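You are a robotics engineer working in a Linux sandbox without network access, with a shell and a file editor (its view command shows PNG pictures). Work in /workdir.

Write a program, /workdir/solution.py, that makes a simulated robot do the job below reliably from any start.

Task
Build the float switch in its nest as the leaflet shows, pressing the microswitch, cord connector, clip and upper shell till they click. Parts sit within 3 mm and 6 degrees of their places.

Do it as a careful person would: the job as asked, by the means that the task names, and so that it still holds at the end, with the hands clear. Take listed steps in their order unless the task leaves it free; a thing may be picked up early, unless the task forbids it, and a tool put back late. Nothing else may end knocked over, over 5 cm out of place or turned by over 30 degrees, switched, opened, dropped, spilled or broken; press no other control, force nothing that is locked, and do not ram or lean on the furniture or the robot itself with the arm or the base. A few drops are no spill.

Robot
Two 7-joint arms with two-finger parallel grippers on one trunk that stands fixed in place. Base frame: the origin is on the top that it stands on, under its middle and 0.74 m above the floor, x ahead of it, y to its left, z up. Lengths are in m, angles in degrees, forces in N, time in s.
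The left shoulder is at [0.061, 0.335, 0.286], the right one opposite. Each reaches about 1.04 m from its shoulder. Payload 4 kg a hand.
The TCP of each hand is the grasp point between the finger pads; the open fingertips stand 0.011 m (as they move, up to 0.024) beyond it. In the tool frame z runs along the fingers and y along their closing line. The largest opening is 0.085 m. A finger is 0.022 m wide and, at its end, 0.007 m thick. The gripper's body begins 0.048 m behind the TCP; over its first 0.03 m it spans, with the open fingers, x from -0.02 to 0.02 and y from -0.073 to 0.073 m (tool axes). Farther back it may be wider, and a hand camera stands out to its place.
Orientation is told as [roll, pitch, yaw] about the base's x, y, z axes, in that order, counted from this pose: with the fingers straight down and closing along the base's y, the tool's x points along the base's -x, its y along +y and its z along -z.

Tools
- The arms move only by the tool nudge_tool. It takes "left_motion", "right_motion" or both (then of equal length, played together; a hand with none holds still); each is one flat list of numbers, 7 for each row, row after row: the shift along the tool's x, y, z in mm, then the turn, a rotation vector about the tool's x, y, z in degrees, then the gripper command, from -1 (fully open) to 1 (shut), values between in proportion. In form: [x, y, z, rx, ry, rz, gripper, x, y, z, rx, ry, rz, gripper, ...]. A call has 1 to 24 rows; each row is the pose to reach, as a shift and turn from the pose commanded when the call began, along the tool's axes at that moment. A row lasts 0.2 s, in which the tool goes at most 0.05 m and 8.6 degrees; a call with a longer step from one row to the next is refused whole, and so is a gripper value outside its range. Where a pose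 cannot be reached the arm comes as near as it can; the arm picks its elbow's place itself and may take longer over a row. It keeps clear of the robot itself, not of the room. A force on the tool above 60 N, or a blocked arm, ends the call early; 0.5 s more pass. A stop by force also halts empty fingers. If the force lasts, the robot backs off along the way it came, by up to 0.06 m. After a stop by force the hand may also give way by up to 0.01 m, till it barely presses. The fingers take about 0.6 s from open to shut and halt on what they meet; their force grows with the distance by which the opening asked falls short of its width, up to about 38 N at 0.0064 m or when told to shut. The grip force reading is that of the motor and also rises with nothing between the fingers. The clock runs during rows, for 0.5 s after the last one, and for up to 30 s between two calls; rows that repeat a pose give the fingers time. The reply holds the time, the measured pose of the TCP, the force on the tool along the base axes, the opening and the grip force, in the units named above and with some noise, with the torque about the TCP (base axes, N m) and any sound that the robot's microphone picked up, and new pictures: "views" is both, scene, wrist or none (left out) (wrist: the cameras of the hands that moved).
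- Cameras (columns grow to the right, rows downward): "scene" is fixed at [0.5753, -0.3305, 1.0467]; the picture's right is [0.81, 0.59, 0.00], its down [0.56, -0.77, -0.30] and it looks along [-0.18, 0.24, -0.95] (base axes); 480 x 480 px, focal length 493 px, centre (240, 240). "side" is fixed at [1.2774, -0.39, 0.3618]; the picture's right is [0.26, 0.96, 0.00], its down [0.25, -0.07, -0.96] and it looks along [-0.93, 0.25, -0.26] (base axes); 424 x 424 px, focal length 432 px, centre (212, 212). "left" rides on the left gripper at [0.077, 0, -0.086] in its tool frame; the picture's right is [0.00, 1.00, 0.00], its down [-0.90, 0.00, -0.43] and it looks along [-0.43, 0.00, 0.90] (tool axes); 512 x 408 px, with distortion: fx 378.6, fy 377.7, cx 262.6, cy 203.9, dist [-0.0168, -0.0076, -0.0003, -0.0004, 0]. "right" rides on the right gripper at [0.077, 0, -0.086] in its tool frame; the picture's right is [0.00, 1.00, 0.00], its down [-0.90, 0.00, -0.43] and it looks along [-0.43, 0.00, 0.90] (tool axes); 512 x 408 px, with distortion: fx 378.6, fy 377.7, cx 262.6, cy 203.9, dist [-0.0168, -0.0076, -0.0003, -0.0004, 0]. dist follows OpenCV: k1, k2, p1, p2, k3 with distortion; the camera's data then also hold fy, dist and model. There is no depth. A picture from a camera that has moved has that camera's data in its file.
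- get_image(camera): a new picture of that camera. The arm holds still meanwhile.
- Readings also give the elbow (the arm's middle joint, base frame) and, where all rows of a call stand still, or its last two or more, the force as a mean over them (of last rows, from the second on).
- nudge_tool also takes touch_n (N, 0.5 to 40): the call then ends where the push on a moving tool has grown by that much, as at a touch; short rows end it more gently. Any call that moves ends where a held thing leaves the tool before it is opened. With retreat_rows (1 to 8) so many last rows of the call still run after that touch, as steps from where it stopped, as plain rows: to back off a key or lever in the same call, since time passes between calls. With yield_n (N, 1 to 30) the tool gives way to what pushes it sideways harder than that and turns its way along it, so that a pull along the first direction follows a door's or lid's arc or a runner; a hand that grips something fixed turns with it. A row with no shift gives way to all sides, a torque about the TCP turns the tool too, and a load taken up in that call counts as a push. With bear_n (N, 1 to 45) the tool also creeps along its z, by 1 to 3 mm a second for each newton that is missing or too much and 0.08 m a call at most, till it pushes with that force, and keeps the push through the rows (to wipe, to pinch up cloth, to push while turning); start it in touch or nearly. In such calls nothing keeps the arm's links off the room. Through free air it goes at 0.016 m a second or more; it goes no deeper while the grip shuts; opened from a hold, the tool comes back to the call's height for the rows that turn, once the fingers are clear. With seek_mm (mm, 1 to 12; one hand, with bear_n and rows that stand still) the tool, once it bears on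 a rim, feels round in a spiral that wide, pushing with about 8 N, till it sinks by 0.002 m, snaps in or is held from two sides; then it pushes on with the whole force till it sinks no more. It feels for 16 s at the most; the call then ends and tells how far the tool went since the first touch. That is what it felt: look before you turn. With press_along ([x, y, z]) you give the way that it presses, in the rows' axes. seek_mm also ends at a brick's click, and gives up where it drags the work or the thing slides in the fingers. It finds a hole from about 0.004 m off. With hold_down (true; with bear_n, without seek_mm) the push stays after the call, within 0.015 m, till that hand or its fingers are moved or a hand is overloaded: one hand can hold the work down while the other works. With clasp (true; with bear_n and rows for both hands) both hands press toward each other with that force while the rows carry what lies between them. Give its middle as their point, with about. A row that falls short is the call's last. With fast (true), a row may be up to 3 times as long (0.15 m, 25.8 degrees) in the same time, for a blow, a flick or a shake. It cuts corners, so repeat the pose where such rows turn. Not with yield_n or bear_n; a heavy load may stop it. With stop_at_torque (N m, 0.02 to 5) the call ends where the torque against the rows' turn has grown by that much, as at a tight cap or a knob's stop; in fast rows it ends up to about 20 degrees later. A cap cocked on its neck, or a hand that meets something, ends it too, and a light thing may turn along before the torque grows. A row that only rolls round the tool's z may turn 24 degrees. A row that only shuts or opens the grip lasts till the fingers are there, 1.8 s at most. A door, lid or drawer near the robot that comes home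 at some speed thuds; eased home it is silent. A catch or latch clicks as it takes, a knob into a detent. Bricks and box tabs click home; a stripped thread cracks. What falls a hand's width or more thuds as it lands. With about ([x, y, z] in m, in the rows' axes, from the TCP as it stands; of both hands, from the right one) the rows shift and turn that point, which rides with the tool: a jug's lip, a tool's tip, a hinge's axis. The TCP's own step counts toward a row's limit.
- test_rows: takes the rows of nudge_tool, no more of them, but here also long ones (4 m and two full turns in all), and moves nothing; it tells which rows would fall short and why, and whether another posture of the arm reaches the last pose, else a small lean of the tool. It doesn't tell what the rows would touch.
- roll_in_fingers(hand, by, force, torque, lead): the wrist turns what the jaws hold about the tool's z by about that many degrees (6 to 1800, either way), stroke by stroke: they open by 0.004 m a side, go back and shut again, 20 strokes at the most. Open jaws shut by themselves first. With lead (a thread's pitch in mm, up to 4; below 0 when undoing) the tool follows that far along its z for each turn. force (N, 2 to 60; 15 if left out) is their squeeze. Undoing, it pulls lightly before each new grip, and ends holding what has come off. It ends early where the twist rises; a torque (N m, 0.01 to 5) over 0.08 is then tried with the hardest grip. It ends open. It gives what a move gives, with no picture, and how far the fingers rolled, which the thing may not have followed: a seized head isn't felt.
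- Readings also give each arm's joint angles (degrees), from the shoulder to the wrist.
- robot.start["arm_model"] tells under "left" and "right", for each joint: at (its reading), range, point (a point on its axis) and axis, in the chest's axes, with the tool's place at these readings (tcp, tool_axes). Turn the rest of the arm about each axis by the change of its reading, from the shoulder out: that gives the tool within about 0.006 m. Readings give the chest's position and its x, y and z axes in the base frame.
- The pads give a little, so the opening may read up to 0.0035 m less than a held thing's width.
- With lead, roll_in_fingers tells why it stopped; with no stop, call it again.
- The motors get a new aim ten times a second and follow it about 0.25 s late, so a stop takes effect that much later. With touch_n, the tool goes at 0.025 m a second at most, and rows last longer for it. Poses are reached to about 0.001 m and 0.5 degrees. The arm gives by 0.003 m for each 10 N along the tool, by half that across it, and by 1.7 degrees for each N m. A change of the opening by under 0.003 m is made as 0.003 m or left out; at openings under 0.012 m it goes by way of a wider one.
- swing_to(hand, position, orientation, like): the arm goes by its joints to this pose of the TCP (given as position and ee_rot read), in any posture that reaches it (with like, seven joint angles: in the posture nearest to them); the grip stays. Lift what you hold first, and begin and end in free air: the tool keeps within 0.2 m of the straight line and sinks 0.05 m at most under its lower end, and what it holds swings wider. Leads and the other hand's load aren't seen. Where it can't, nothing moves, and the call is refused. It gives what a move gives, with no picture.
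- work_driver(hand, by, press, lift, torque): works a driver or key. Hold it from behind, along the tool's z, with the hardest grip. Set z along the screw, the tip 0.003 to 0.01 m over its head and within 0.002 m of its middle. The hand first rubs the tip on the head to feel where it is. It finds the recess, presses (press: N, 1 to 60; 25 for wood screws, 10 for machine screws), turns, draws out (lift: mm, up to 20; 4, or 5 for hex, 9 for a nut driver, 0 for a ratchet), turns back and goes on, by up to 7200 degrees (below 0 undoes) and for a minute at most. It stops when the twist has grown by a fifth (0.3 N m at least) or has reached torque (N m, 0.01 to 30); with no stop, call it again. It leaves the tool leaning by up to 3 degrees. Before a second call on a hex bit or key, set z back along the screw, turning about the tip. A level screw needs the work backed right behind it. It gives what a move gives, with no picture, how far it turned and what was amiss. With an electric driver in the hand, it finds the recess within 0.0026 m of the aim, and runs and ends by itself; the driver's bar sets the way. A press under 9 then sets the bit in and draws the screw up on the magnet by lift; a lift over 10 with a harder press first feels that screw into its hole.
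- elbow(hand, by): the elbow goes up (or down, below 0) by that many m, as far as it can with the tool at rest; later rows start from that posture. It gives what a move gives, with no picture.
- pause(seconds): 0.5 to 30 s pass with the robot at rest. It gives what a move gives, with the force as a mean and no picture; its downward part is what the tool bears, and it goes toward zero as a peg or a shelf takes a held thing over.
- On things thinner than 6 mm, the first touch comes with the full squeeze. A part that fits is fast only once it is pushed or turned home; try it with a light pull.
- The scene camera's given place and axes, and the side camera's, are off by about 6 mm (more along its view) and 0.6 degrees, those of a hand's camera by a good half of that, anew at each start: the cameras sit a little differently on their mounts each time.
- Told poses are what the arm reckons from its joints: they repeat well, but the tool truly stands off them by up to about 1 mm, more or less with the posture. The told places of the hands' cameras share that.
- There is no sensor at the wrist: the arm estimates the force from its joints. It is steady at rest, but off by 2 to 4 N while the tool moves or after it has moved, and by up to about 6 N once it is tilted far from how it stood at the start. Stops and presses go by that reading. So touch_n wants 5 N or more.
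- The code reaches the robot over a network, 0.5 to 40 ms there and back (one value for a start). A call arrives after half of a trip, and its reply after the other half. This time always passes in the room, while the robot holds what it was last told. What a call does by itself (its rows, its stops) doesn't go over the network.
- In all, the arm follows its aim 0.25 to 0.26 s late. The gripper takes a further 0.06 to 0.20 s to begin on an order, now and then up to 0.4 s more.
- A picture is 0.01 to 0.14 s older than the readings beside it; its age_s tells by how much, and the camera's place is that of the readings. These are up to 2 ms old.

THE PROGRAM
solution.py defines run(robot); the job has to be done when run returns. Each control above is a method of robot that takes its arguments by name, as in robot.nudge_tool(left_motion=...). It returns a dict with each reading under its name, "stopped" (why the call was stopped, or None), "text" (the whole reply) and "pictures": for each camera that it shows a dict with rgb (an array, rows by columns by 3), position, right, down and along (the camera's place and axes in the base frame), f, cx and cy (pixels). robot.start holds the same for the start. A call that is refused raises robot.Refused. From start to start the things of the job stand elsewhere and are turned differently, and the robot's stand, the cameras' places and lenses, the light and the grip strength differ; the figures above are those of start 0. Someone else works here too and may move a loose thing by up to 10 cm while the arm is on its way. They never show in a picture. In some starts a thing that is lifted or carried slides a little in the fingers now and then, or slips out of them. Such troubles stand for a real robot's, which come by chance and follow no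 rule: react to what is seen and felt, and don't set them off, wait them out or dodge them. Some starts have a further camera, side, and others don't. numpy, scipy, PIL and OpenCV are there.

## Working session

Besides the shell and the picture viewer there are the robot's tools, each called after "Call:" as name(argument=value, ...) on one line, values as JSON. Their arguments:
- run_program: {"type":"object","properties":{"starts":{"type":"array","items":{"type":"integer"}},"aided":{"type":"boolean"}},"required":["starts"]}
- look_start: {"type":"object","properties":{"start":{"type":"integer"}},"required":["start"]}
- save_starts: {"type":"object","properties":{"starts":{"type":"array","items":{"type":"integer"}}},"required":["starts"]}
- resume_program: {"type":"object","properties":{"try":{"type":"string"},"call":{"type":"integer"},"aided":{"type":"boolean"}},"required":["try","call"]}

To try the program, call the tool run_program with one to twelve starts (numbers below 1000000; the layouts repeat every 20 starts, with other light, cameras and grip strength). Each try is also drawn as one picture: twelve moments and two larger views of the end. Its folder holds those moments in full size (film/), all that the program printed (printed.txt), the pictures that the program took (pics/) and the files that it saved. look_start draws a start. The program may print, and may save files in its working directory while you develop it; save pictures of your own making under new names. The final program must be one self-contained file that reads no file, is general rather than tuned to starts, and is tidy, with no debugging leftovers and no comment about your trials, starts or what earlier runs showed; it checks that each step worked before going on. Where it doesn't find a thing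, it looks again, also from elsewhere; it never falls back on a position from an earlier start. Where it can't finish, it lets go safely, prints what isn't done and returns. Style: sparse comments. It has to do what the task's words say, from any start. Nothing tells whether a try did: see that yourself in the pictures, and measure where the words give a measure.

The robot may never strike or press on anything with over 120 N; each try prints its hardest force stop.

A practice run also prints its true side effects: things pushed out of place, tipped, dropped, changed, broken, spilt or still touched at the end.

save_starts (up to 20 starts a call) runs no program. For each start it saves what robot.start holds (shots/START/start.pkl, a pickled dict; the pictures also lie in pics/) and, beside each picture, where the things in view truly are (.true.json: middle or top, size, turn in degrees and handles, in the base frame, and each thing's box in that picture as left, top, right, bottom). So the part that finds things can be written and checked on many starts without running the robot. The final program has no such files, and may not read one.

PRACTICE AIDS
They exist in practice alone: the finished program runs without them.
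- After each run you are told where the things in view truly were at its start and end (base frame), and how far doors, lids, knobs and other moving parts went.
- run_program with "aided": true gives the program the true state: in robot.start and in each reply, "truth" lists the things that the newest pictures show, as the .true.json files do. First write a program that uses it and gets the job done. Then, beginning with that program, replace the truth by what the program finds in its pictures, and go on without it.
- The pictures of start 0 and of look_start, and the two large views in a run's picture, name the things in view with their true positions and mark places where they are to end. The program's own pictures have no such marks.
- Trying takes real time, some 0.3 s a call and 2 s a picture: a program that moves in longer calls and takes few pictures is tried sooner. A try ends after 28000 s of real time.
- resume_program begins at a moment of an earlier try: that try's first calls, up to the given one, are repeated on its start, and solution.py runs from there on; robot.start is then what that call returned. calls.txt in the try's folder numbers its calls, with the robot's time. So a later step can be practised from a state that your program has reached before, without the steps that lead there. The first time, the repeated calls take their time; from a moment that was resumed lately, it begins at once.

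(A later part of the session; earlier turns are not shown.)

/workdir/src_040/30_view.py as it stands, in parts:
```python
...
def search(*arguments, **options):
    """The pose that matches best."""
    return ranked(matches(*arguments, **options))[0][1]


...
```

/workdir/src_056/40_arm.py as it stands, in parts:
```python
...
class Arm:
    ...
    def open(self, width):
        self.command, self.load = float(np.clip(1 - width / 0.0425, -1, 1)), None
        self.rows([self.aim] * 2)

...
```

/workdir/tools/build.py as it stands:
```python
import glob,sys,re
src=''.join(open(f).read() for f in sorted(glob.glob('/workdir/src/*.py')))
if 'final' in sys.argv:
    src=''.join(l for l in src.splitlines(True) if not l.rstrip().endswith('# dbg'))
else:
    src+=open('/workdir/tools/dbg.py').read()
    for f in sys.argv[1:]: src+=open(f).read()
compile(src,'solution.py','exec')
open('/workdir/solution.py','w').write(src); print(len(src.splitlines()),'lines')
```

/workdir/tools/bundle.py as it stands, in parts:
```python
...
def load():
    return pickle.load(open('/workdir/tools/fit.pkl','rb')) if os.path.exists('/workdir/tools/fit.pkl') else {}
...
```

View /workdir/runs/057_start157/film.png

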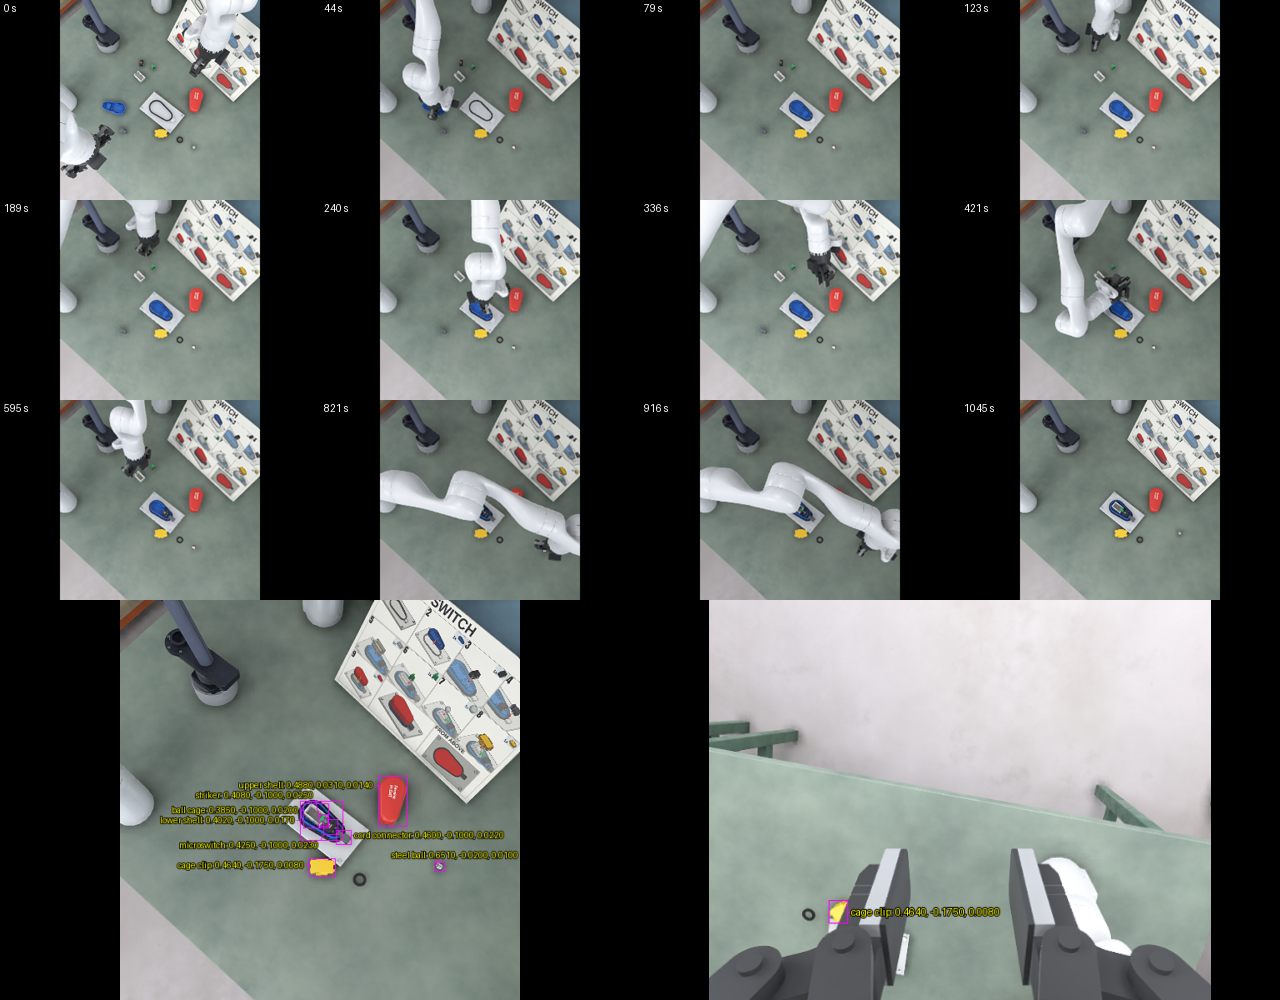

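```bash
cd /workdir && ls runs/057_start157 runs/057_start157/pics | head -30; ls runs/057_start157/pics/*.png | wc -l; sed -n 225,330p runs/057_start157/calls.txt | tr '\n' ';'; cat $(ls runs/057_start157/pics/*.json | head -70 | tail -1)
```

```text
runs/057_start157:
calls.txt
film
film.png
pics
printed.txt
solution.py

runs/057_start157/pics:
000_left.json
000_left.png
000_right.json
000_right.png
000_scene.json
000_scene.png
000_side.json
000_side.png
006_scene.json
006_scene.png
010_left.json
010_left.png
012_left.json
012_left.png
014_left.json
014_left.png
016_left.json
016_left.png
017_left.json
017_left.png
020_left.json
169
225 511.4 s nudge_tool;226 511.5 s get_image;227 516.5 s swing_to;228 516.6 s get_image;229 519.1 s nudge_tool;230 519.1 s get_image;231 520.5 s nudge_tool;232 523.4 s nudge_tool;233 523.5 s get_image;234 524.9 s nudge_tool;235 526.0 s nudge_tool;236 526.0 s get_image;237 527.6 s nudge_tool;238 529.4 s nudge_tool;239 532.6 s nudge_tool;240 534.1 s nudge_tool;241 535.2 s nudge_tool;242 536.8 s nudge_tool;243 537.9 s nudge_tool;244 539.2 s nudge_tool;245 541.2 s swing_to;246 541.2 s get_image;247 543.0 s swing_to;248 544.5 s nudge_tool;249 544.6 s get_image;250 547.2 s nudge_tool;251 547.2 s get_image;252 549.8 s nudge_tool;253 551.1 s nudge_tool;254 551.2 s get_image;255 552.5 s nudge_tool;256 552.6 s get_image;257 564.3 s swing_to;258 564.3 s get_image;259 566.7 s nudge_tool;260 566.7 s get_image;261 568.1 s nudge_tool;262 572.8 s nudge_tool;263 572.8 s get_image;264 574.2 s nudge_tool;265 575.4 s nudge_tool;266 575.4 s get_image;267 576.8 s nudge_tool;268 578.5 s nudge_tool;269 581.8 s nudge_tool;270 583.4 s nudge_tool;271 584.5 s nudge_tool;272 585.6 s nudge_tool;273 586.8 s nudge_tool;274 588.5 s nudge_tool;275 589.6 s nudge_tool;276 591.1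 s nudge_tool;277 593.6 s swing_to;278 593.6 s get_image;279 595.2 s swing_to;280 596.5 s nudge_tool;281 596.5 s get_image;282 599.4 s nudge_tool;283 599.4 s get_image;284 601.2 s nudge_tool;285 602.5 s nudge_tool;286 602.5 s get_image;287 604.0 s nudge_tool;288 604.0 s get_image;289 613.9 s swing_to;290 613.9 s get_image;291 616.3 s nudge_tool;292 616.4 s get_image;293 618.0 s nudge_tool;294 623.3 s nudge_tool;295 623.3 s get_image;296 625.3 s nudge_tool;297 626.4 s nudge_tool;298 626.5 s get_image;299 629.2 s swing_to;300 629.3 s get_image;301 632.4 s swing_to;302 633.3 s nudge_tool;303 633.3 s get_image;304 635.9 s nudge_tool;305 636.0 s get_image;306 638.0 s nudge_tool;307 639.3 s nudge_tool;308 639.3 s get_image;309 640.7 s nudge_tool;310 640.7 s get_image;311 644.0 s swing_to;312 644.1 s get_image;313 646.1 s nudge_tool;314 646.1 s get_image;315 647.5 s nudge_tool;316 652.6 s nudge_tool;317 652.7 s get_image;318 654.1 s nudge_tool;319 655.2 s nudge_tool;320 655.2 s get_image;321 659.1 s swing_to;322 663.0 s swing_to;323 663.0 s get_image;324 664.7 s swing_to;325 665.8 s nudge_tool;326 665.9 s get_image;327 668.7 s nudge_tool;328 668.7 s get_image;329 671.3 s nudge_tool;330 672.8 s nudge_tool;{"position": [0.3045, -0.0926, 0.2002], "right": [-0.9996, -0.0276, 0.0014], "down": [-0.0243, 0.9032, 0.4286], "along": [-0.0131, 0.4284, -0.9035], "f": 378.6, "cx": 262.6, "cy": 203.9, "fy": 377.7, "dist": [-0.0168, -0.0076, -0.0003, -0.0004, 0], "model": "radial", "age_s": 0.092}
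```

```bash
cd /workdir && sed -n 320,420p runs/057_start157/calls.txt | tr '\n' ';'; echo; python3 - <<'EOF'
import glob,cv2,numpy as np,json
fs=[f for f in sorted(glob.glob('runs/057_start157/pics/*.png')) if 321<=int(f.split('/')[-1][:3])<=400]
ims=[]
for f in fs[:24]:
    im=cv2.imread(f); j=json.load(open(f[:-3]+'json'))
    im=cv2.resize(im,(384,306)); cv2.putText(im,f.split('/')[-1]+' %.3f %.3f %.3f'%tuple(j['position']),(4,14),0,0.45,(0,0,255),1); ims.append(im)
while len(ims)%4: ims.append(ims[0]*0)
cv2.imwrite('view/a.png',np.vstack([np.hstack(ims[i:i+4]) for i in range(0,len(ims),4)]))
EOF
```

```text
320 655.2 s get_image;321 659.1 s swing_to;322 663.0 s swing_to;323 663.0 s get_image;324 664.7 s swing_to;325 665.8 s nudge_tool;326 665.9 s get_image;327 668.7 s nudge_tool;328 668.7 s get_image;329 671.3 s nudge_tool;330 672.8 s nudge_tool;331 674.6 s nudge_tool;332 676.1 s nudge_tool;333 677.0 s swing_to;334 677.1 s get_image;335 682.4 s swing_to;336 682.4 s get_image;337 684.2 s swing_to;338 685.1 s nudge_tool;339 685.2 s get_image;340 689.0 s nudge_tool;341 689.0 s get_image;342 691.6 s nudge_tool;343 693.0 s nudge_tool;344 694.7 s nudge_tool;345 696.3 s nudge_tool;346 697.2 s swing_to;347 697.2 s get_image;348 702.5 s swing_to;349 702.6 s get_image;350 705.2 s swing_to;351 706.2 s nudge_tool;352 706.2 s get_image;353 710.0 s nudge_tool;354 710.0 s get_image;355 712.6 s nudge_tool;356 714.0 s nudge_tool;357 715.7 s nudge_tool;358 717.3 s nudge_tool;359 718.2 s swing_to;360 718.2 s get_image;361 723.5 s swing_to;362 723.6 s get_image;363 727.4 s swing_to;364 728.4 s nudge_tool;365 728.4 s get_image;366 732.2 s nudge_tool;367 732.2 s get_image;368 734.8 s nudge_tool;369 736.2 s nudge_tool;370 737.9 s nudge_tool;371 739.5 s nudge_tool;372 740.3 s swing_to;373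 740.3 s get_image;374 745.8 s swing_to;375 745.8 s get_image;376 748.7 s swing_to;377 749.6 s nudge_tool;378 749.6 s get_image;379 753.5 s nudge_tool;380 753.5 s get_image;381 756.1 s nudge_tool;382 757.4 s nudge_tool;383 759.2 s nudge_tool;384 760.7 s nudge_tool;385 761.6 s swing_to;386 761.6 s get_image;387 767.0 s swing_to;388 767.0 s get_image;389 770.8 s swing_to;390 771.7 s nudge_tool;391 771.8 s get_image;392 775.6 s nudge_tool;393 775.6 s get_image;394 778.2 s nudge_tool;395 779.5 s nudge_tool;396 781.1 s nudge_tool;397 782.7 s nudge_tool;398 783.5 s swing_to;399 783.6 s get_image;400 789.0 s swing_to;401 789.0 s get_image;402 793.7 s swing_to;403 794.6 s nudge_tool;404 794.7 s get_image;405 798.5 s nudge_tool;406 798.5 s get_image;407 801.1 s nudge_tool;408 802.4 s nudge_tool;409 804.0 s nudge_tool;410 805.5 s nudge_tool;411 806.6 s swing_to;412 806.6 s get_image;413 812.0 s swing_to;414 812.0 s get_image;415 816.6 s swing_to;416 817.6 s nudge_tool;417 817.6 s get_image;418 821.4 s nudge_tool;419 821.4 s get_image;420 824.0 s nudge_tool;
```

View /workdir/view/a.png

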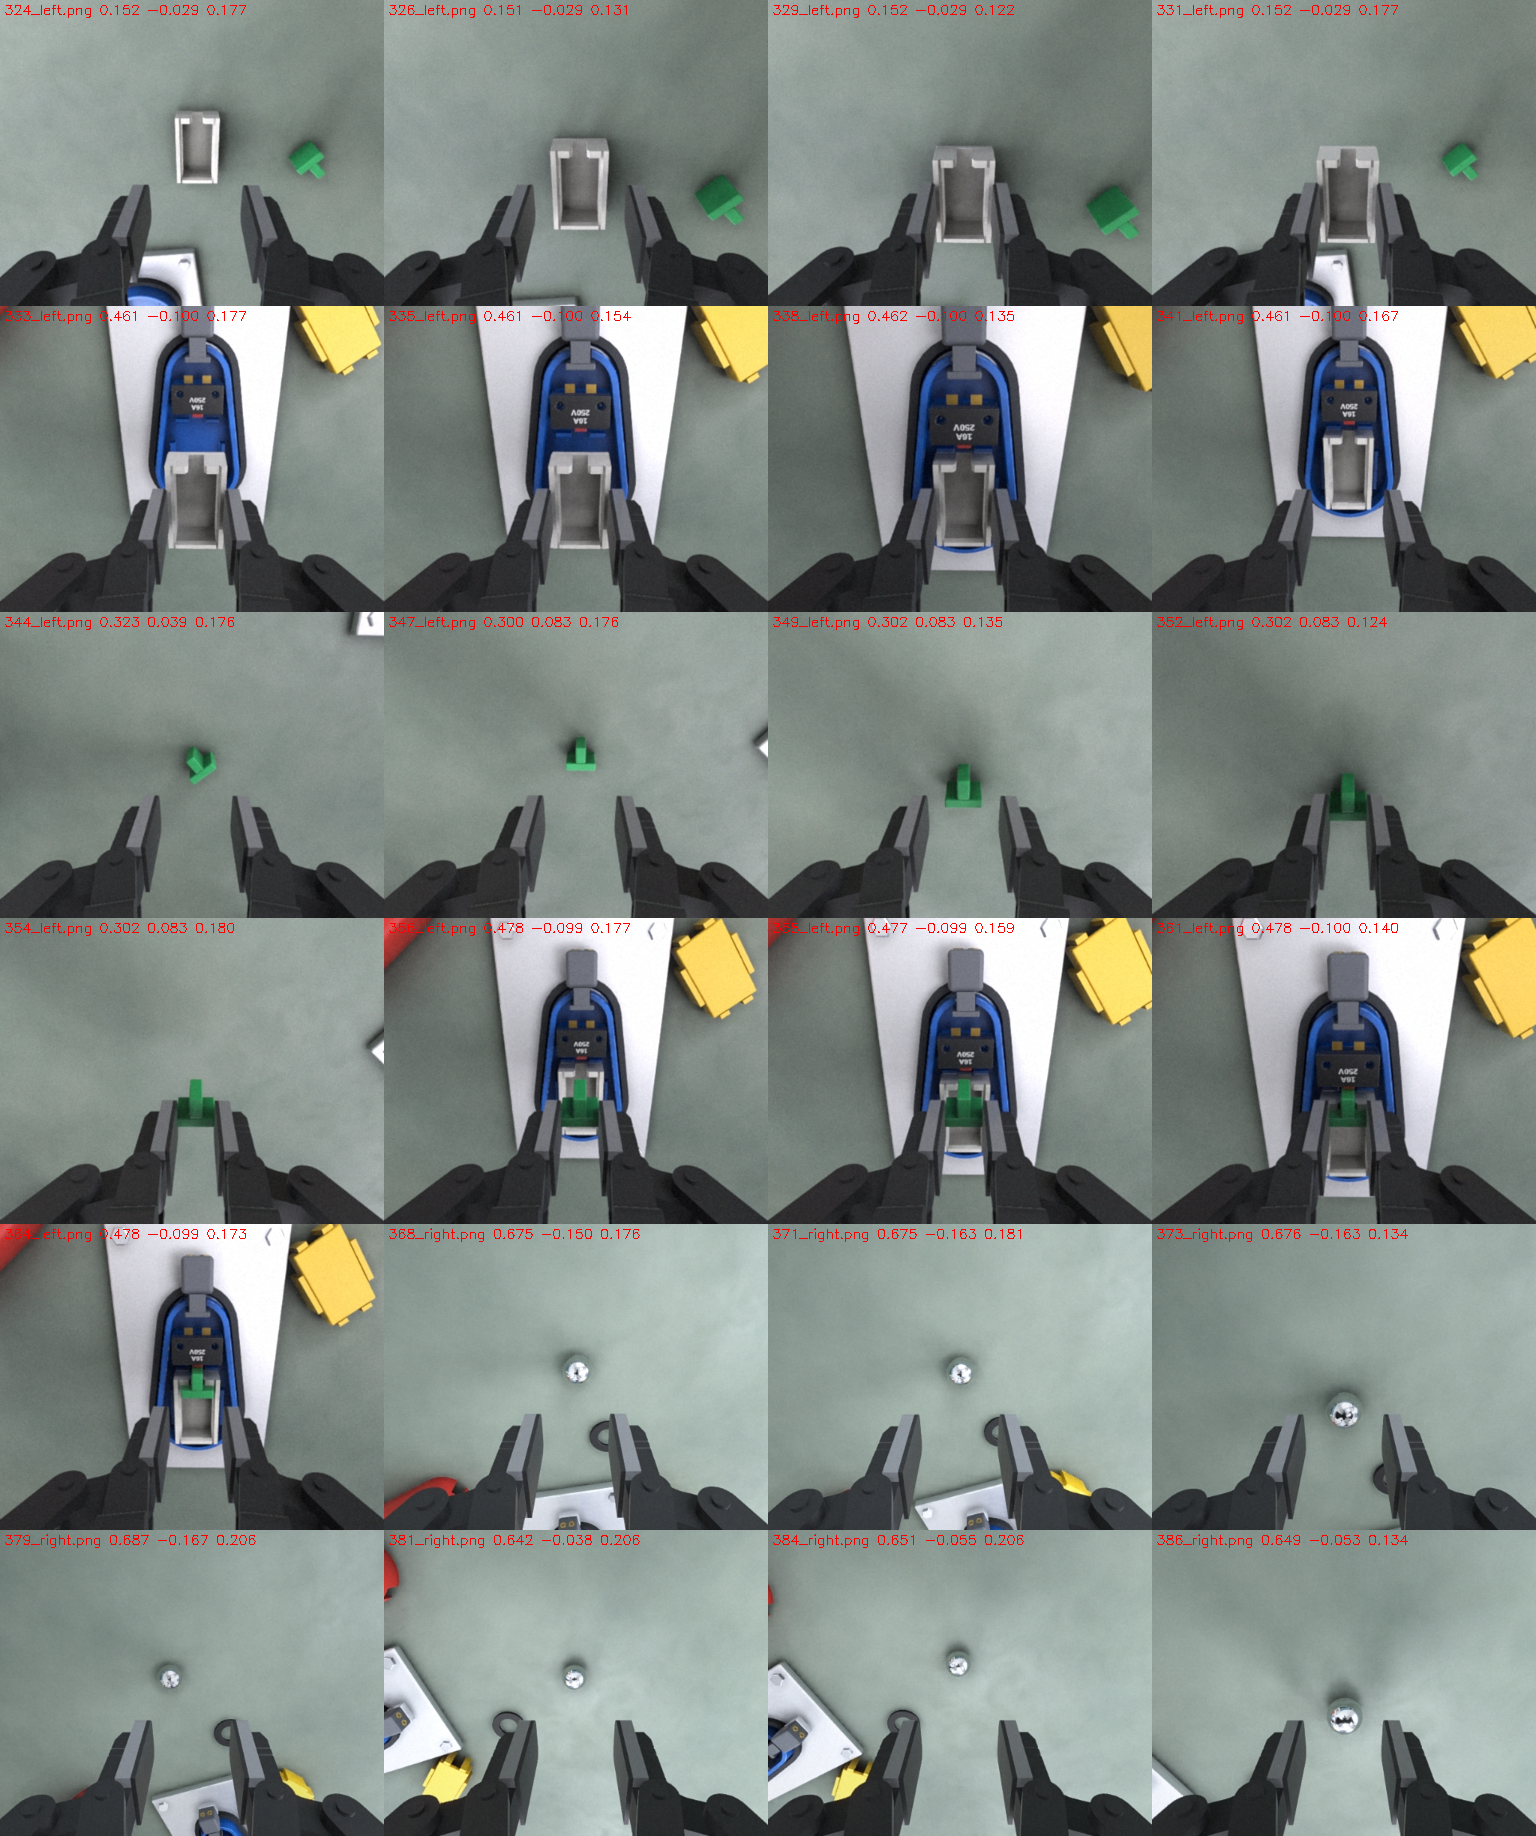

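```bash
cd /workdir && cp solution.py view/final_057.py && cat > solution.py <<'EOF'
def run(robot):
    s = robot.start
    print(s['text'])
    r = robot.get_image(camera='right')
    print([t for t in r.get('truth', []) if 'ball' in t['name']])
EOF
python3 - <<'EOF'
import glob,re,collections,numpy as np,pickle
W=collections.defaultdict(list)
for d in sorted(glob.glob('runs/03[6-9]*')+glob.glob('runs/04[01346]*')+glob.glob('runs/056*')):
    cur=None
    for l in open(d+'/notes.txt'):
        if l.startswith('====='): cur=' '.join(l.split()[1:-2])
        if l.startswith('grasp'): w=float(re.search(r'width (\S+)',l)[1])
        if l.startswith('gripped'): W[cur].append(round((float(re.search(r'width (\S+)',l)[1])-w)*1000))
for k,v in W.items(): print(k,sorted(collections.Counter(v).items()))
EOF
```

```text
lower shell [(0, 123)]
microswitch [(0, 114)]
cord connector [(0, 117)]
ball cage [(-1, 1), (0, 147)]
striker [(0, 106), (1, 2)]
steel ball [(0, 117)]
clip [(0, 108), (1, 3)]
upper shell [(0, 127), (1, 4), (2, 7)]
```

Call:
resume_program(try="057_start157", call=330, aided=true)

```text
start 157: the program ran to its end; ended at 668 s after 1 calls; force stops 0; side effects: fs ball is still touched; picture: runs/058_start157/film.png
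truly, at the start (base frame, m): lower shell middle [0.237, -0.215, 0.009], turned -153.0 degrees; ball cage middle [0.228, -0.037, 0.008], turned 174.0 degrees; striker middle [0.246, 0.037, 0.01], turned 39.0 degrees; steel ball middle [0.603, -0.134, 0.01], turned -58.0 degrees; microswitch middle [0.188, 0.02, 0.005], turned 32.0 degrees; cord connector middle [0.335, -0.267, 0.008], turned -166.0 degrees; cage clip middle [0.464, -0.175, 0.008], turned -143.0 degrees; upper shell middle [0.488, 0.031, 0.014], turned -61.0 degrees; leaflet middle [0.425, 0.257, 0.133], turned -8.0 degrees
truly, at the end (base frame, m): lower shell middle [0.402, -0.1, 0.017], turned 0.0 degrees; ball cage middle [0.385, -0.101, 0.02], turned 0.0 degrees; striker middle [0.407, -0.101, 0.025], turned 0.0 degrees; steel ball middle [0.607, -0.13, 0.009], turned -59.0 degrees; microswitch middle [0.424, -0.1, 0.025], turned -2.0 degrees; cord connector middle [0.46, -0.1, 0.022], turned 0.0 degrees; cage clip middle [0.464, -0.175, 0.008], turned -143.0 degrees; upper shell middle [0.488, 0.031, 0.014], turned -61.0 degrees; leaflet middle [0.425, 0.257, 0.133], turned -8.0 degrees
time: 668.2
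left_position: [0.3124, 0.182, 0.5588]
left_ee_rot: [9.3, 7.4, -157.7]
left_contact_force: [1.7, -0.1, -2.1]
left_mean force: [1.71, -0.13, -2.14]
left_moment: [0.01, 0.11, -0.15]
left_width: 0.0254
left_grasp_force: 0.1
left_joint angles: [28.7, -5.9, -1.3, 65.8, 0.0, 108.2, -51.7]
left_elbow: [0.0251, 0.3551, 0.704]
right_position: [0.6066, -0.135, 0.0392]
right_ee_rot: [-0.2, 0.5, 160.1]
right_contact_force: [-0.1, 0.0, 8.0]
right_mean force: [-0.35, 0.4, 5.06]
right_moment: [-0.02, -0.06, -0.1]
right_width: 0.0
right_grasp_force: 31.5
right_joint angles: [19.7, 52.0, 0.2, 76.5, 0.0, 51.0, -39.4]
right_elbow: [0.3741, -0.223, 0.5449]
right joints allow a turn about the tool's z of: [170.0, -250.0]
chest position: [-0.0001, 0.0, 0.2859]
chest axes: [[1.0, 0.0, 0.0002], [0.0, 1.0, 0.0], [-0.0002, 0.0, 1.0]]
[{'name': 'ball cage', 'centre': [0.385, -0.101, 0.02], 'size': [0.046, 0.027, 0.016], 'yaw': 0.0, 'tilt': 0, 'foot_top_z': [0.012, 0.028]}, {'name': 'steel ball', 'centre': [0.607, -0.13, 0.009], 'size': [0.019, 0.019, 0.019], 'yaw': -59.0, 'tilt': 22, 'foot_top_z': [-0.003, 0.022]}]
```

Call:
resume_program(try="057_start157", call=329, aided=true)

```text
start 157: the program ran to its end; ended at 667 s after 1 calls; force stops 0; side effects: none; picture: runs/059_start157/film.png
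truly, at the start (base frame, m): lower shell middle [0.237, -0.215, 0.009], turned -153.0 degrees; ball cage middle [0.228, -0.037, 0.008], turned 174.0 degrees; striker middle [0.246, 0.037, 0.01], turned 39.0 degrees; steel ball middle [0.603, -0.134, 0.01], turned -58.0 degrees; microswitch middle [0.188, 0.02, 0.005], turned 32.0 degrees; cord connector middle [0.335, -0.267, 0.008], turned -166.0 degrees; cage clip middle [0.464, -0.175, 0.008], turned -143.0 degrees; upper shell middle [0.488, 0.031, 0.014], turned -61.0 degrees; leaflet middle [0.425, 0.257, 0.133], turned -8.0 degrees
truly, at the end (base frame, m): lower shell middle [0.402, -0.1, 0.017], turned 0.0 degrees; ball cage middle [0.385, -0.101, 0.02], turned 0.0 degrees; striker middle [0.407, -0.101, 0.025], turned 0.0 degrees; steel ball middle [0.603, -0.134, 0.01], turned -58.0 degrees; microswitch middle [0.424, -0.1, 0.025], turned -2.0 degrees; cord connector middle [0.46, -0.1, 0.022], turned 0.0 degrees; cage clip middle [0.464, -0.175, 0.008], turned -143.0 degrees; upper shell middle [0.488, 0.031, 0.014], turned -61.0 degrees; leaflet middle [0.425, 0.257, 0.133], turned -8.0 degrees
time: 666.9
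left_position: [0.3124, 0.182, 0.5588]
left_ee_rot: [9.3, 7.4, -157.7]
left_contact_force: [1.7, -0.1, -2.2]
left_moment: [0.0, 0.11, -0.14]
left_width: 0.0254
left_grasp_force: 0.1
left_joint angles: [28.7, -5.9, -1.3, 65.8, 0.0, 108.2, -51.7]
left_elbow: [0.0249, 0.355, 0.7042]
right_position: [0.6036, -0.1365, 0.0321]
right_ee_rot: [0.2, 0.2, 160.1]
right_contact_force: [-0.3, 0.8, -0.4]
right_moment: [-0.11, -0.02, 0.06]
right_width: 0.0351
right_grasp_force: 0.0
right_joint angles: [19.7, 52.6, 0.2, 76.9, 0.1, 50.5, -39.5]
right_elbow: [0.376, -0.2218, 0.5411]
right joints allow a turn about the tool's z of: [170.0, -250.0]
chest position: [-0.0001, 0.0, 0.2859]
chest axes: [[1.0, 0.0, 0.0], [0.0, 1.0, 0.0], [0.0, 0.0, 1.0]]
[{'name': 'ball cage', 'centre': [0.385, -0.101, 0.02], 'size': [0.046, 0.027, 0.016], 'yaw': 0.0, 'tilt': 0, 'foot_top_z': [0.012, 0.028]}, {'name': 'steel ball', 'centre': [0.603, -0.134, 0.01], 'size': [0.019, 0.019, 0.019], 'yaw': -58.0, 'tilt': 0, 'foot_top_z': [0.0, 0.019]}]
```

```bash
cd /workdir && cat > solution.py <<'EOF'
import numpy as np
def run(robot):
    side = 'right'
    at = np.zeros(3); grip = 1 - 0.035 / 0.0425
    def go(pts, **k):
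        nonlocal at
        r = robot.nudge_tool(**{side + '_motion': [float(x) for p in pts for x in (*(np.array(p) - at), 0, 0, 0, grip)]}, **k)
        at = np.array(pts[-1], float)
        return r
    for s in ('right', 'left'):
        r = robot.get_image(camera=s); p = r['pictures'][s]
        R = np.array([p['right'], p['down'], p['along']]).T
        from scipy.spatial.transform import Rotation as Ro
        Rc = (Ro.from_euler('y', -25.49, degrees=True) * Ro.from_euler('z', 90, degrees=True)).as_matrix()
        Rt = R @ Rc.T
        print(s, 'gap mm', (np.array(r[s + '_position']) - (np.array(p['position']) - Rt @ [0.0768, 0, -0.0861])) * 1000)
    go([(0, 0, -25)] * 2); go([(0, -40, -25)] * 2)
    grip = 1; go([at] * 2)
    go([(0, -40, 0)] * 2)
    for z in np.arange(4, 12, 1.0):
        r = go([(0, -40, z)] * 3)
        print(z, r['right_position'], r.get('right_mean force'))
    go([(0, -40, -25)] * 2); grip = 1 - 0.035 / 0.0425; go([at] * 2); go([(0, 0, -25)] * 2)
    for z in (3, 2, 1.5, 1, 0.5, 0, -0.5, -1):
        r0 = go([(0, 0, z)] * 3)
        grip = 1; r = go([at] * 2)
        b = [t['centre'] for t in robot.get_image(camera=side)['truth'] if t['name'] == 'steel ball']
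        print(z, r0['right_position'], r['right_position'], r['right_width'], r['right_contact_force'], r['right_grasp_force'], b)
        grip = 1 - 0.035 / 0.0425; go([at] * 2)
EOF
```

```text
(no output)
```

Call:
resume_program(try="057_start157", call=329, aided=true)

```text
start 157: the program crashed; ended at 667 s after 1 calls; force stops 0; side effects: none; picture: runs/060_start157/film.png
truly, at the start (base frame, m): lower shell middle [0.237, -0.215, 0.009], turned -153.0 degrees; ball cage middle [0.228, -0.037, 0.008], turned 174.0 degrees; striker middle [0.246, 0.037, 0.01], turned 39.0 degrees; steel ball middle [0.603, -0.134, 0.01], turned -58.0 degrees; microswitch middle [0.188, 0.02, 0.005], turned 32.0 degrees; cord connector middle [0.335, -0.267, 0.008], turned -166.0 degrees; cage clip middle [0.464, -0.175, 0.008], turned -143.0 degrees; upper shell middle [0.488, 0.031, 0.014], turned -61.0 degrees; leaflet middle [0.425, 0.257, 0.133], turned -8.0 degrees
truly, at the end (base frame, m): lower shell middle [0.402, -0.1, 0.017], turned 0.0 degrees; ball cage middle [0.385, -0.101, 0.02], turned 0.0 degrees; striker middle [0.407, -0.101, 0.025], turned 0.0 degrees; steel ball middle [0.603, -0.134, 0.01], turned -58.0 degrees; microswitch middle [0.424, -0.1, 0.025], turned -2.0 degrees; cord connector middle [0.46, -0.1, 0.022], turned 0.0 degrees; cage clip middle [0.464, -0.175, 0.008], turned -143.0 degrees; upper shell middle [0.488, 0.031, 0.014], turned -61.0 degrees; leaflet middle [0.425, 0.257, 0.133], turned -8.0 degrees
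Traceback (most recent call last):
  File "solution.py", line 16, in run
    print(s, 'gap mm', (np.array(r[s + '_position']) - (np.array(p['position']) - Rt @ [0.0768, 0, -0.0861])) * 1000)
                                 ~^^^^^^^^^^^^^^^^^
KeyError: 'right_position'
```

```bash
cd /workdir && sed -i "s/np.array(r\[s + '_position'\]) - (np/np.array(robot.start[s + '_position']) - (np/" solution.py
```

```text
(no output)
```

Call:
resume_program(try="057_start157", call=329, aided=true)

```text
start 157: the program ran to its end; ended at 714 s after 49 calls; force stops 0; side effects: none; picture: runs/061_start157/film.png
truly, at the start (base frame, m): lower shell middle [0.237, -0.215, 0.009], turned -153.0 degrees; ball cage middle [0.228, -0.037, 0.008], turned 174.0 degrees; striker middle [0.246, 0.037, 0.01], turned 39.0 degrees; steel ball middle [0.603, -0.134, 0.01], turned -58.0 degrees; microswitch middle [0.188, 0.02, 0.005], turned 32.0 degrees; cord connector middle [0.335, -0.267, 0.008], turned -166.0 degrees; cage clip middle [0.464, -0.175, 0.008], turned -143.0 degrees; upper shell middle [0.488, 0.031, 0.014], turned -61.0 degrees; leaflet middle [0.425, 0.257, 0.133], turned -8.0 degrees
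truly, at the end (base frame, m): lower shell middle [0.402, -0.1, 0.017], turned 0.0 degrees; ball cage middle [0.385, -0.101, 0.02], turned 0.0 degrees; striker middle [0.407, -0.101, 0.025], turned 0.0 degrees; steel ball middle [0.631, -0.058, 0.01], turned -61.0 degrees; microswitch middle [0.424, -0.1, 0.025], turned -2.0 degrees; cord connector middle [0.46, -0.1, 0.022], turned 0.0 degrees; cage clip middle [0.464, -0.175, 0.008], turned -143.0 degrees; upper shell middle [0.488, 0.031, 0.014], turned -61.0 degrees; leaflet middle [0.425, 0.257, 0.133], turned -8.0 degrees
right gap mm [0.56279279 0.99334521 1.05800485]
left gap mm [-0.15970753  0.09793121 -0.00356959]
4.0 [0.6175, -0.0988, 0.0283] [-1.39, 0.34, 0.15]
5.0 [0.6178, -0.099, 0.0271] [-1.1, 0.59, 0.27]
6.0 [0.6179, -0.0991, 0.0261] [-1.02, 0.44, 0.49]
7.0 [0.6177, -0.0991, 0.025] [-1.07, 0.9, 0.32]
8.0 [0.6178, -0.0989, 0.024] [-1.42, 0.35, 0.68]
9.0 [0.6178, -0.0991, 0.0229] [-1.58, 0.03, 1.33]
10.0 [0.6176, -0.099, 0.0219] [-1.3, -0.01, 1.25]
11.0 [0.6177, -0.099, 0.021] [-1.15, 0.07, 1.28]
3 [0.604, -0.1367, 0.0298] [0.6039, -0.1367, 0.0297] 0.0187 [-0.6, -0.7, 0.6] 41.7 [[0.603, -0.134, 0.01]]
2 [0.6043, -0.1367, 0.0305] [0.6042, -0.1367, 0.0303] 0.0183 [-0.5, -0.1, 0.4] 41.0 [[0.603, -0.134, 0.01]]
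1.5 [0.6042, -0.1367, 0.0303] [0.6042, -0.1367, 0.0302] 0.0183 [-0.5, -0.2, 0.4] 41.5 [[0.603, -0.134, 0.01]]
1 [0.6039, -0.1367, 0.0312] [0.6039, -0.1367, 0.0311] 0.0179 [-0.3, -0.2, 0.4] 42.0 [[0.602, -0.134, 0.01]]
0.5 [0.6041, -0.1367, 0.0322] [0.6066, -0.1356, 0.0391] 0.0 [-0.8, 0.2, 9.1] 33.5 [[0.606, -0.13, 0.009]]
0 [0.6064, -0.1355, 0.038] [0.604, -0.1366, 0.0321] 0.0 [-0.7, 0.3, -0.1] 31.8 [[0.61, -0.12, 0.01]]
-0.5 [0.604, -0.1366, 0.0322] [0.604, -0.1366, 0.0335] 0.0 [-0.2, 0.3, -0.2] 33.7 [[0.631, -0.058, 0.01]]
-1 [0.604, -0.1366, 0.0334] [0.604, -0.1366, 0.0334] 0.0 [-0.2, 0.2, -0.2] 33.6 [[0.631, -0.058, 0.01]]
```

```bash
cd /workdir && cat > solution.py <<'EOF'
import numpy as np
def run(robot):
    side = 'right'
    at = np.zeros(3); grip = 1 - 0.035 / 0.0425
    def go(pts, **k):
        nonlocal at
        r = robot.nudge_tool(**{side + '_motion': [float(x) for p in pts for x in (*(np.array(p) - at), 0, 0, 0, grip)]}, **k)
        at = np.array(pts[-1], float)
        return r
    go([(0, 0, -25)] * 2); go([(0, -40, -25)] * 2)
    for w in (0, 0.019, 0.035, 0.06, 0.085):
        grip = 1 - w / 0.0425; go([at] * 2)
        if w > 0.04: go([(0, -80, at[2])] * 2)
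        y = at[1]
        go([(0, y, 0)] * 2)
        out = []
        for z in np.arange(6, 30, 1.0):
            r = go([(0, y, z)] * 3)
            out.append('%.1f:%.1f' % (r['right_position'][2] * 1000, r['right_contact_force'][2]))
            if r['right_contact_force'][2] > 9: break
        print(w, r['right_width'], ' '.join(out))
        go([(0, y, -5)] * 2)
EOF
```

```text
(no output)
```

Call:
resume_program(try="057_start157", call=329, aided=true)

```text
start 157: the program ran to its end; ended at 777 s after 99 calls; force stops 0; side effects: none; picture: runs/062_start157/film.png
truly, at the start (base frame, m): lower shell middle [0.237, -0.215, 0.009], turned -153.0 degrees; ball cage middle [0.228, -0.037, 0.008], turned 174.0 degrees; striker middle [0.246, 0.037, 0.01], turned 39.0 degrees; steel ball middle [0.603, -0.134, 0.01], turned -58.0 degrees; microswitch middle [0.188, 0.02, 0.005], turned 32.0 degrees; cord connector middle [0.335, -0.267, 0.008], turned -166.0 degrees; cage clip middle [0.464, -0.175, 0.008], turned -143.0 degrees; upper shell middle [0.488, 0.031, 0.014], turned -61.0 degrees; leaflet middle [0.425, 0.257, 0.133], turned -8.0 degrees
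truly, at the end (base frame, m): lower shell middle [0.402, -0.1, 0.017], turned 0.0 degrees; ball cage middle [0.385, -0.101, 0.02], turned 0.0 degrees; striker middle [0.407, -0.101, 0.025], turned 0.0 degrees; steel ball middle [0.601, -0.137, 0.01], turned -52.0 degrees; microswitch middle [0.424, -0.1, 0.025], turned -2.0 degrees; cord connector middle [0.46, -0.1, 0.022], turned 0.0 degrees; cage clip middle [0.464, -0.175, 0.008], turned -143.0 degrees; upper shell middle [0.488, 0.031, 0.014], turned -61.0 degrees; leaflet middle [0.425, 0.257, 0.133], turned -8.0 degrees
0 0.0 26.3:0.7 25.1:0.6 24.2:0.6 23.1:1.1 22.1:0.8 21.2:0.7 20.4:1.2 20.4:3.0 20.4:4.8 20.4:6.5 20.4:8.1 20.4:9.6
0.019 0.0191 26.6:0.7 25.5:0.9 24.3:0.6 23.3:0.0 22.3:0.0 21.1:0.1 20.7:1.0 20.7:2.3 20.7:3.9 20.7:5.6 20.6:7.1 20.6:8.6 20.6:10.3
0.035 0.0351 26.3:-0.4 25.1:-0.3 24.2:-0.4 23.1:0.0 22.0:-0.3 21.0:-0.1 20.0:0.0 19.7:1.8 19.6:2.9 19.6:4.6 19.5:6.1 19.5:7.7 19.5:9.5
0.06 0.0605 25.8:0.4 25.0:0.3 24.0:0.2 23.1:0.0 21.8:-0.3 22.0:-0.3 20.7:-0.3 19.2:0.0 18.3:-0.1 17.1:0.0 16.1:-0.3 15.5:0.7 15.3:2.4 15.2:4.1 15.2:5.6 15.1:7.3 15.1:9.0 15.1:10.5
0.085 0.085 26.2:-0.7 25.3:-0.5 24.0:-0.5 22.8:-0.2 21.7:0.1 20.9:0.3 21.0:0.2 19.7:0.2 18.8:0.4 17.8:0.4 16.6:0.4 15.6:0.5 14.4:0.5 13.3:0.9 12.2:1.0 11.4:0.8 10.2:1.0 9.0:1.3 8.0:1.3 7.6:2.1 7.3:3.4 7.1:5.0 7.0:6.8 7.0:8.4
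```

```bash
cd /workdir && python3 tools/build.py && for d in runs/04[36]* runs/056*; do echo "$d $(grep -E '^nest \(' $d/notes.txt | tail -1 | cut -c1-50) $(grep -E '^mount' $d/notes.txt | awk '{s=$2; if(!(s in seen)){seen[s]=1; printf "%s ", $0}}' | cut -c1-170)"; done
```

```text
1978 lines
runs/043_start108 nest (302.9 -50.9 -0.1 | -0.0 -0.0 -0.0) 0.811 [0. mount left [-3.2425  0.973  10.557 ] [ 0.1604  0.0835 -0.0823] 0.807 mount right [-1.8504  1.856   0.6616] [ 0.1145  0.0674 -0.1595] 0.615 
runs/043_start114 nest (502.6 -50.5 0.5 | -0.0 -0.1 -0.1) 0.799 [0.8 mount left [ 2.2454 -0.7163  2.9922] [-0.0308  0.478   0.0689] 0.808 mount right [ 1.5806  1.6721 -0.2752] [-0.0543  0.0038  0.2044] 0.735 
runs/043_start115 nest (214.3 -214.2 0.4 | 0.0 -0.1 -45.1) 0.838 [0. mount left [-1.0786  3.0539 -1.2243] [-0.3117 -0.011  -0.2044] 0.807 mount right [0.4696 0.6607 0.6655] [ 0.0847 -0.0299  0.1794] 0.686 
runs/043_start117 nest (403.5 -100.7 0.5 | -0.0 -0.1 -0.1) 0.818 [0. mount left [-0.8271  4.0541  0.4292] [-0.0083  0.2331 -0.2131] 0.76 mount right [-0.1421 -5.1956  3.7836] [ 0.0743  0.0411 -0.3858] 0.72 
runs/043_start118 nest (300.5 -153.0 0.4 | 0.0 0.0 -90.1) 0.641 [0.6 mount left [ 2.5187 -0.8641  4.6502] [ 0.1015  0.2054 -0.3834] 0.733 mount right [-2.4834  2.5614  1.3858] [0.0298 0.0124 0.2834] 0.683 
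runs/043_start119 nest (501.7 -99.9 -0.0 | 0.0 0.0 0.2) 0.774 [0.77, mount left [ 1.447   1.0298 -5.2394] [-0.1461 -0.0887  0.179 ] 0.735 mount right [-1.325  -0.8425 -7.2127] [-0.0246 -0.1648 -0.1759] 0.784 
runs/043_start120 nest (453.9 -99.6 -0.9 | 0.0 0.0 -0.0) 0.851 [0.85 mount left [-3.8536  1.3007  0.8175] [-0.2     0.3245  0.2091] 0.735 mount right [-0.4765  2.7137  3.9861] [ 0.0256  0.1288 -0.2776] 0.748 
runs/043_start121 nest (452.1 -98.8 -0.6 | -0.0 0.0 -0.0) 0.715 [0.7 mount right [-0.1785  0.8925  3.6735] [ 0.0118 -0.076  -0.0159] 0.741 mount left [-2.2457  0.8253 -6.8029] [ 0.0191  0.0118 -0.0377] 0.773 
runs/043_start122 nest (502.3 -50.2 0.2 | -0.0 -0.0 -0.2) 0.829 [0.8 mount left [-0.0843  0.4626 -1.8669] [-0.0258  0.0669 -0.453 ] 0.788 mount right [-0.7412  1.3472 -2.347 ] [0.1507 0.2196 0.0556] 0.771 
runs/043_start123 nest (502.3 -50.1 0.5 | -0.0 -0.0 0.1) 0.69 [0.69, mount left [0.3112 0.1786 2.2494] [-0.0674  0.2019  0.1988] 0.748 mount right [-0.786   3.5332 -0.8285] [-0.332   0.2951 -0.2956] 0.802 
runs/043_start124 nest (503.0 -50.0 -0.1 | 0.0 -0.0 0.1) 0.793 [0.79 mount left [-1.3903 -1.1914 -3.8646] [-0.1621 -0.1497 -0.0394] 0.815 mount right [-0.5416  0.6804 -1.4887] [-0.0393  0.21   -0.0123] 0.727 
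runs/043_start125 nest (285.4 -285.4 0.8 | -0.0 -0.1 -45.0) 0.818 [0 mount left [ 0.7637 -0.2037  2.0209] [-0.2044  0.0733 -0.1101] 0.818 mount right [-1.8156  1.8168 -3.936 ] [ 0.0616 -0.4294 -0.4103] 0.643 
runs/046_start126 nest (503.4 -49.7 0.3 | 0.0 -0.0 0.0) 0.706 [0.71, mount left [-1.7524 -2.1529  2.2525] [-0.0147 -0.025   0.0243] 0.805 mount right [0.091  2.3378 1.7723] [-0.1559 -0.076  -0.267 ] 0.775 
runs/046_start127 nest (299.5 -53.1 0.3 | -0.0 -0.0 -90.0) 0.68 [0.6 mount left [-2.4438 -0.3478 -4.6215] [-0.0513  0.1631  0.0208] 0.73 mount right [ 0.143   2.4155 -5.6402] [0.0952 0.5881 0.0579] 0.777 
runs/046_start128 nest (302.9 -50.3 0.1 | 0.0 -0.1 0.0) 0.823 [0.82, mount left [0.1608 0.1802 1.4505] [ 0.0576  0.509  -0.0129] 0.803 mount right [-0.4737  0.0142 -0.1864] [-0.117   0.4165 -0.0503] 0.731 
runs/046_start129 nest (502.1 -50.1 -1.5 | 0.0 -0.0 0.1) 0.727 [0.73 mount right [-4.4765 -1.5249  6.5367] [-0.0842 -0.0198  0.192 ] 0.781 mount left [ 1.1113 -0.6072 -4.0756] [-0.1221  0.0053  0.0676] 0.657 
runs/046_start130 nest (452.7 -50.6 0.2 | -0.0 -0.1 -0.1) 0.805 [0.8 mount left [-1.2716  0.1914  4.8631] [ 0.1081 -0.0393 -0.0473] 0.712 mount right [ 2.8675 -0.1097 -2.4248] [-0.2182 -0.1371 -0.1417] 0.757 
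runs/046_start131 nest (403.3 -50.1 0.3 | -0.0 -0.1 0.2) 0.833 [0.83 mount left [ 2.126   2.181  -5.4116] [0.0849 0.4253 0.1582] 0.743 mount right [1.4956 1.7469 2.6737] [ 0.0197  0.0382 -0.2333] 0.705 
runs/046_start132 nest (301.3 -151.9 -0.2 | -0.0 -0.0 -89.9) 0.767 [ mount left [ 0.6855 -0.1087  2.7816] [-0.0693  0.0212 -0.216 ] 0.765 mount right [ 1.6508 -0.8192 -1.1004] [-0.012   0.088   0.1078] 0.67 
runs/046_start133 nest (453.5 -49.9 0.5 | 0.0 -0.1 -0.0) 0.799 [0.8, mount left [-0.7678  1.6928  5.7652] [0.1342 0.2925 0.0498] 0.792 mount right [ 4.5742 -1.8749  5.7933] [-0.262   0.3878  0.0471] 0.765 
runs/046_start134 nest (503.4 -51.5 0.0 | -0.0 -0.1 -0.1) 0.786 [0.7 mount left [-3.9359 -2.1036  0.6335] [-0.0259  0.2808 -0.3486] 0.853 mount right [-2.5715 -2.4373  1.0956] [ 0.051   0.0073 -0.1913] 0.806 
runs/046_start135 nest (214.2 -213.4 -0.0 | 0.0 -0.0 -45.0) 0.818 [0 mount left [-0.4272  0.7153 -4.0409] [-0.1591  0.0848 -0.4184] 0.763 mount right [ 2.8083 -0.7133  4.3582] [-0.0212  0.2879 -0.099 ] 0.672 
runs/046_start137 nest (403.3 -99.7 0.1 | -0.0 -0.1 -0.0) 0.829 [0.8 mount left [ 1.877  -2.4287  3.5697] [0.0305 0.4446 0.1796] 0.786 mount right [-0.043   1.3215 -2.1136] [0.0491 0.3647 0.0168] 0.654 
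runs/046_start138 nest (300.2 -153.2 0.5 | 0.0 -0.0 -90.0) 0.66 [0.6 mount left [-1.693  -2.072   2.4344] [ 0.1245  0.2816 -0.0814] 0.693 mount right [-1.3065 -0.3732 -0.9029] [-0.1046  0.1288 -0.137 ] 0.736 
runs/056_start139 nest (502.9 -100.0 -0.4 | -0.0 0.0 0.1) 0.758 [0.7 mount left [-0.3752  1.716  -0.5247] [ 0.0273  0.1338 -0.1328] 0.784 mount right [-3.9075  0.6411 -3.7131] [-0.2413  0.0644  0.4011] 0.788 
runs/056_start140 nest (453.5 -99.2 -0.2 | 0.0 -0.1 -0.1) 0.712 [0.7 mount left [1.2934 0.2603 5.9396] [ 0.2793 -0.032  -0.2053] 0.753 mount right [1.4747 2.8667 5.0119] [ 0.3145  0.1845 -0.4006] 0.716 
runs/056_start141 nest (453.3 -99.3 -0.1 | 0.0 -0.0 -0.1) 0.847 [0.8 mount left [-2.8924 -0.8531 -2.5652] [-0.1376  0.2098 -0.0316] 0.792 mount right [ 2.0407 -0.8156  1.6767] [ 0.1663 -0.024   0.085 ] 0.714 
runs/056_start142 nest (502.1 -50.5 0.3 | 0.0 0.0 -0.1) 0.753 [0.75, mount left [-1.0791  0.7824  7.0295] [-0.1249 -0.2171 -0.0604] 0.693 mount right [ 0.506  -2.6013 -1.4098] [-0.2339  0.1259 -0.0337] 0.802 
runs/056_start143 nest (502.8 -49.7 -0.1 | -0.0 -0.0 0.0) 0.802 [0.8 mount left [-0.0725 -2.8714 -0.4111] [-0.0604  0.246  -0.0304] 0.773 mount right [-1.6407  0.5029 -1.5214] [-0.1788  0.252  -0.1473] 0.773 
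runs/056_start144 nest (504.0 -50.2 0.0 | -0.0 -0.0 0.1) 0.755 [0.75 mount right [-5.1351  1.089  -4.3467] [ 0.0708  0.057  -0.0199] 0.754 mount left [-0.7412  2.6074 -7.6722] [-0.1347  0.2975  0.0982] 0.764 
runs/056_start145 nest (285.3 -284.7 0.4 | 0.0 -0.1 -45.1) 0.813 [0. mount left [ 0.5931 -1.8518 -0.609 ] [-0.1044  0.0103 -0.1248] 0.767 mount right [ 1.7841 -1.0359  0.0947] [0.0447 0.1396 0.0958] 0.568 
runs/056_start146 nest (501.9 -49.3 -0.5 | 0.0 0.0 0.0) 0.784 [0.78, mount left [ 1.3958  0.9212 -4.0179] [-0.2878 -0.0217 -0.3359] 0.82 mount right [ 0.8997  1.6028 -6.4334] [ 0.0967  0.1538 -0.1386] 0.777 
runs/056_start147 nest (299.1 -54.0 0.3 | -0.0 -0.0 -90.2) 0.706 [0. mount left [-0.5813 -1.8212 -2.1225] [-0.238   0.0942  0.1262] 0.734 mount right [-2.0289  1.7938  6.7035] [-0.128  -0.1394  0.099 ] 0.827 
runs/056_start148 nest (302.7 -49.5 0.1 | 0.0 -0.0 -0.1) 0.803 [0.8, mount left [ 0.626   3.9388 -1.8704] [-0.3235  0.0852 -0.4216] 0.781 mount right [0.0357 4.4418 1.2056] [0.0208 0.1643 0.3382] 0.743 
runs/056_start149 nest (503.6 -51.4 -0.8 | -0.0 -0.0 -0.1) 0.693 [0. mount right [ 0.7678 -0.7417 -2.0146] [-0.0847  0.2489 -0.1558] 0.709 mount left [ 2.8988  0.9847 -8.5603] [-0.0183  0.2365 -0.133 ] 0.742 
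runs/056_start150 nest (452.7 -49.7 -0.4 | -0.0 -0.0 -0.2) 0.727 [0. mount left [-0.1064  1.0356  1.0678] [-0.0262  0.2391  0.1745] 0.709 mount right [-2.346   1.3752  4.7428] [ 0.0314 -0.1035  0.056 ] 0.789 
```

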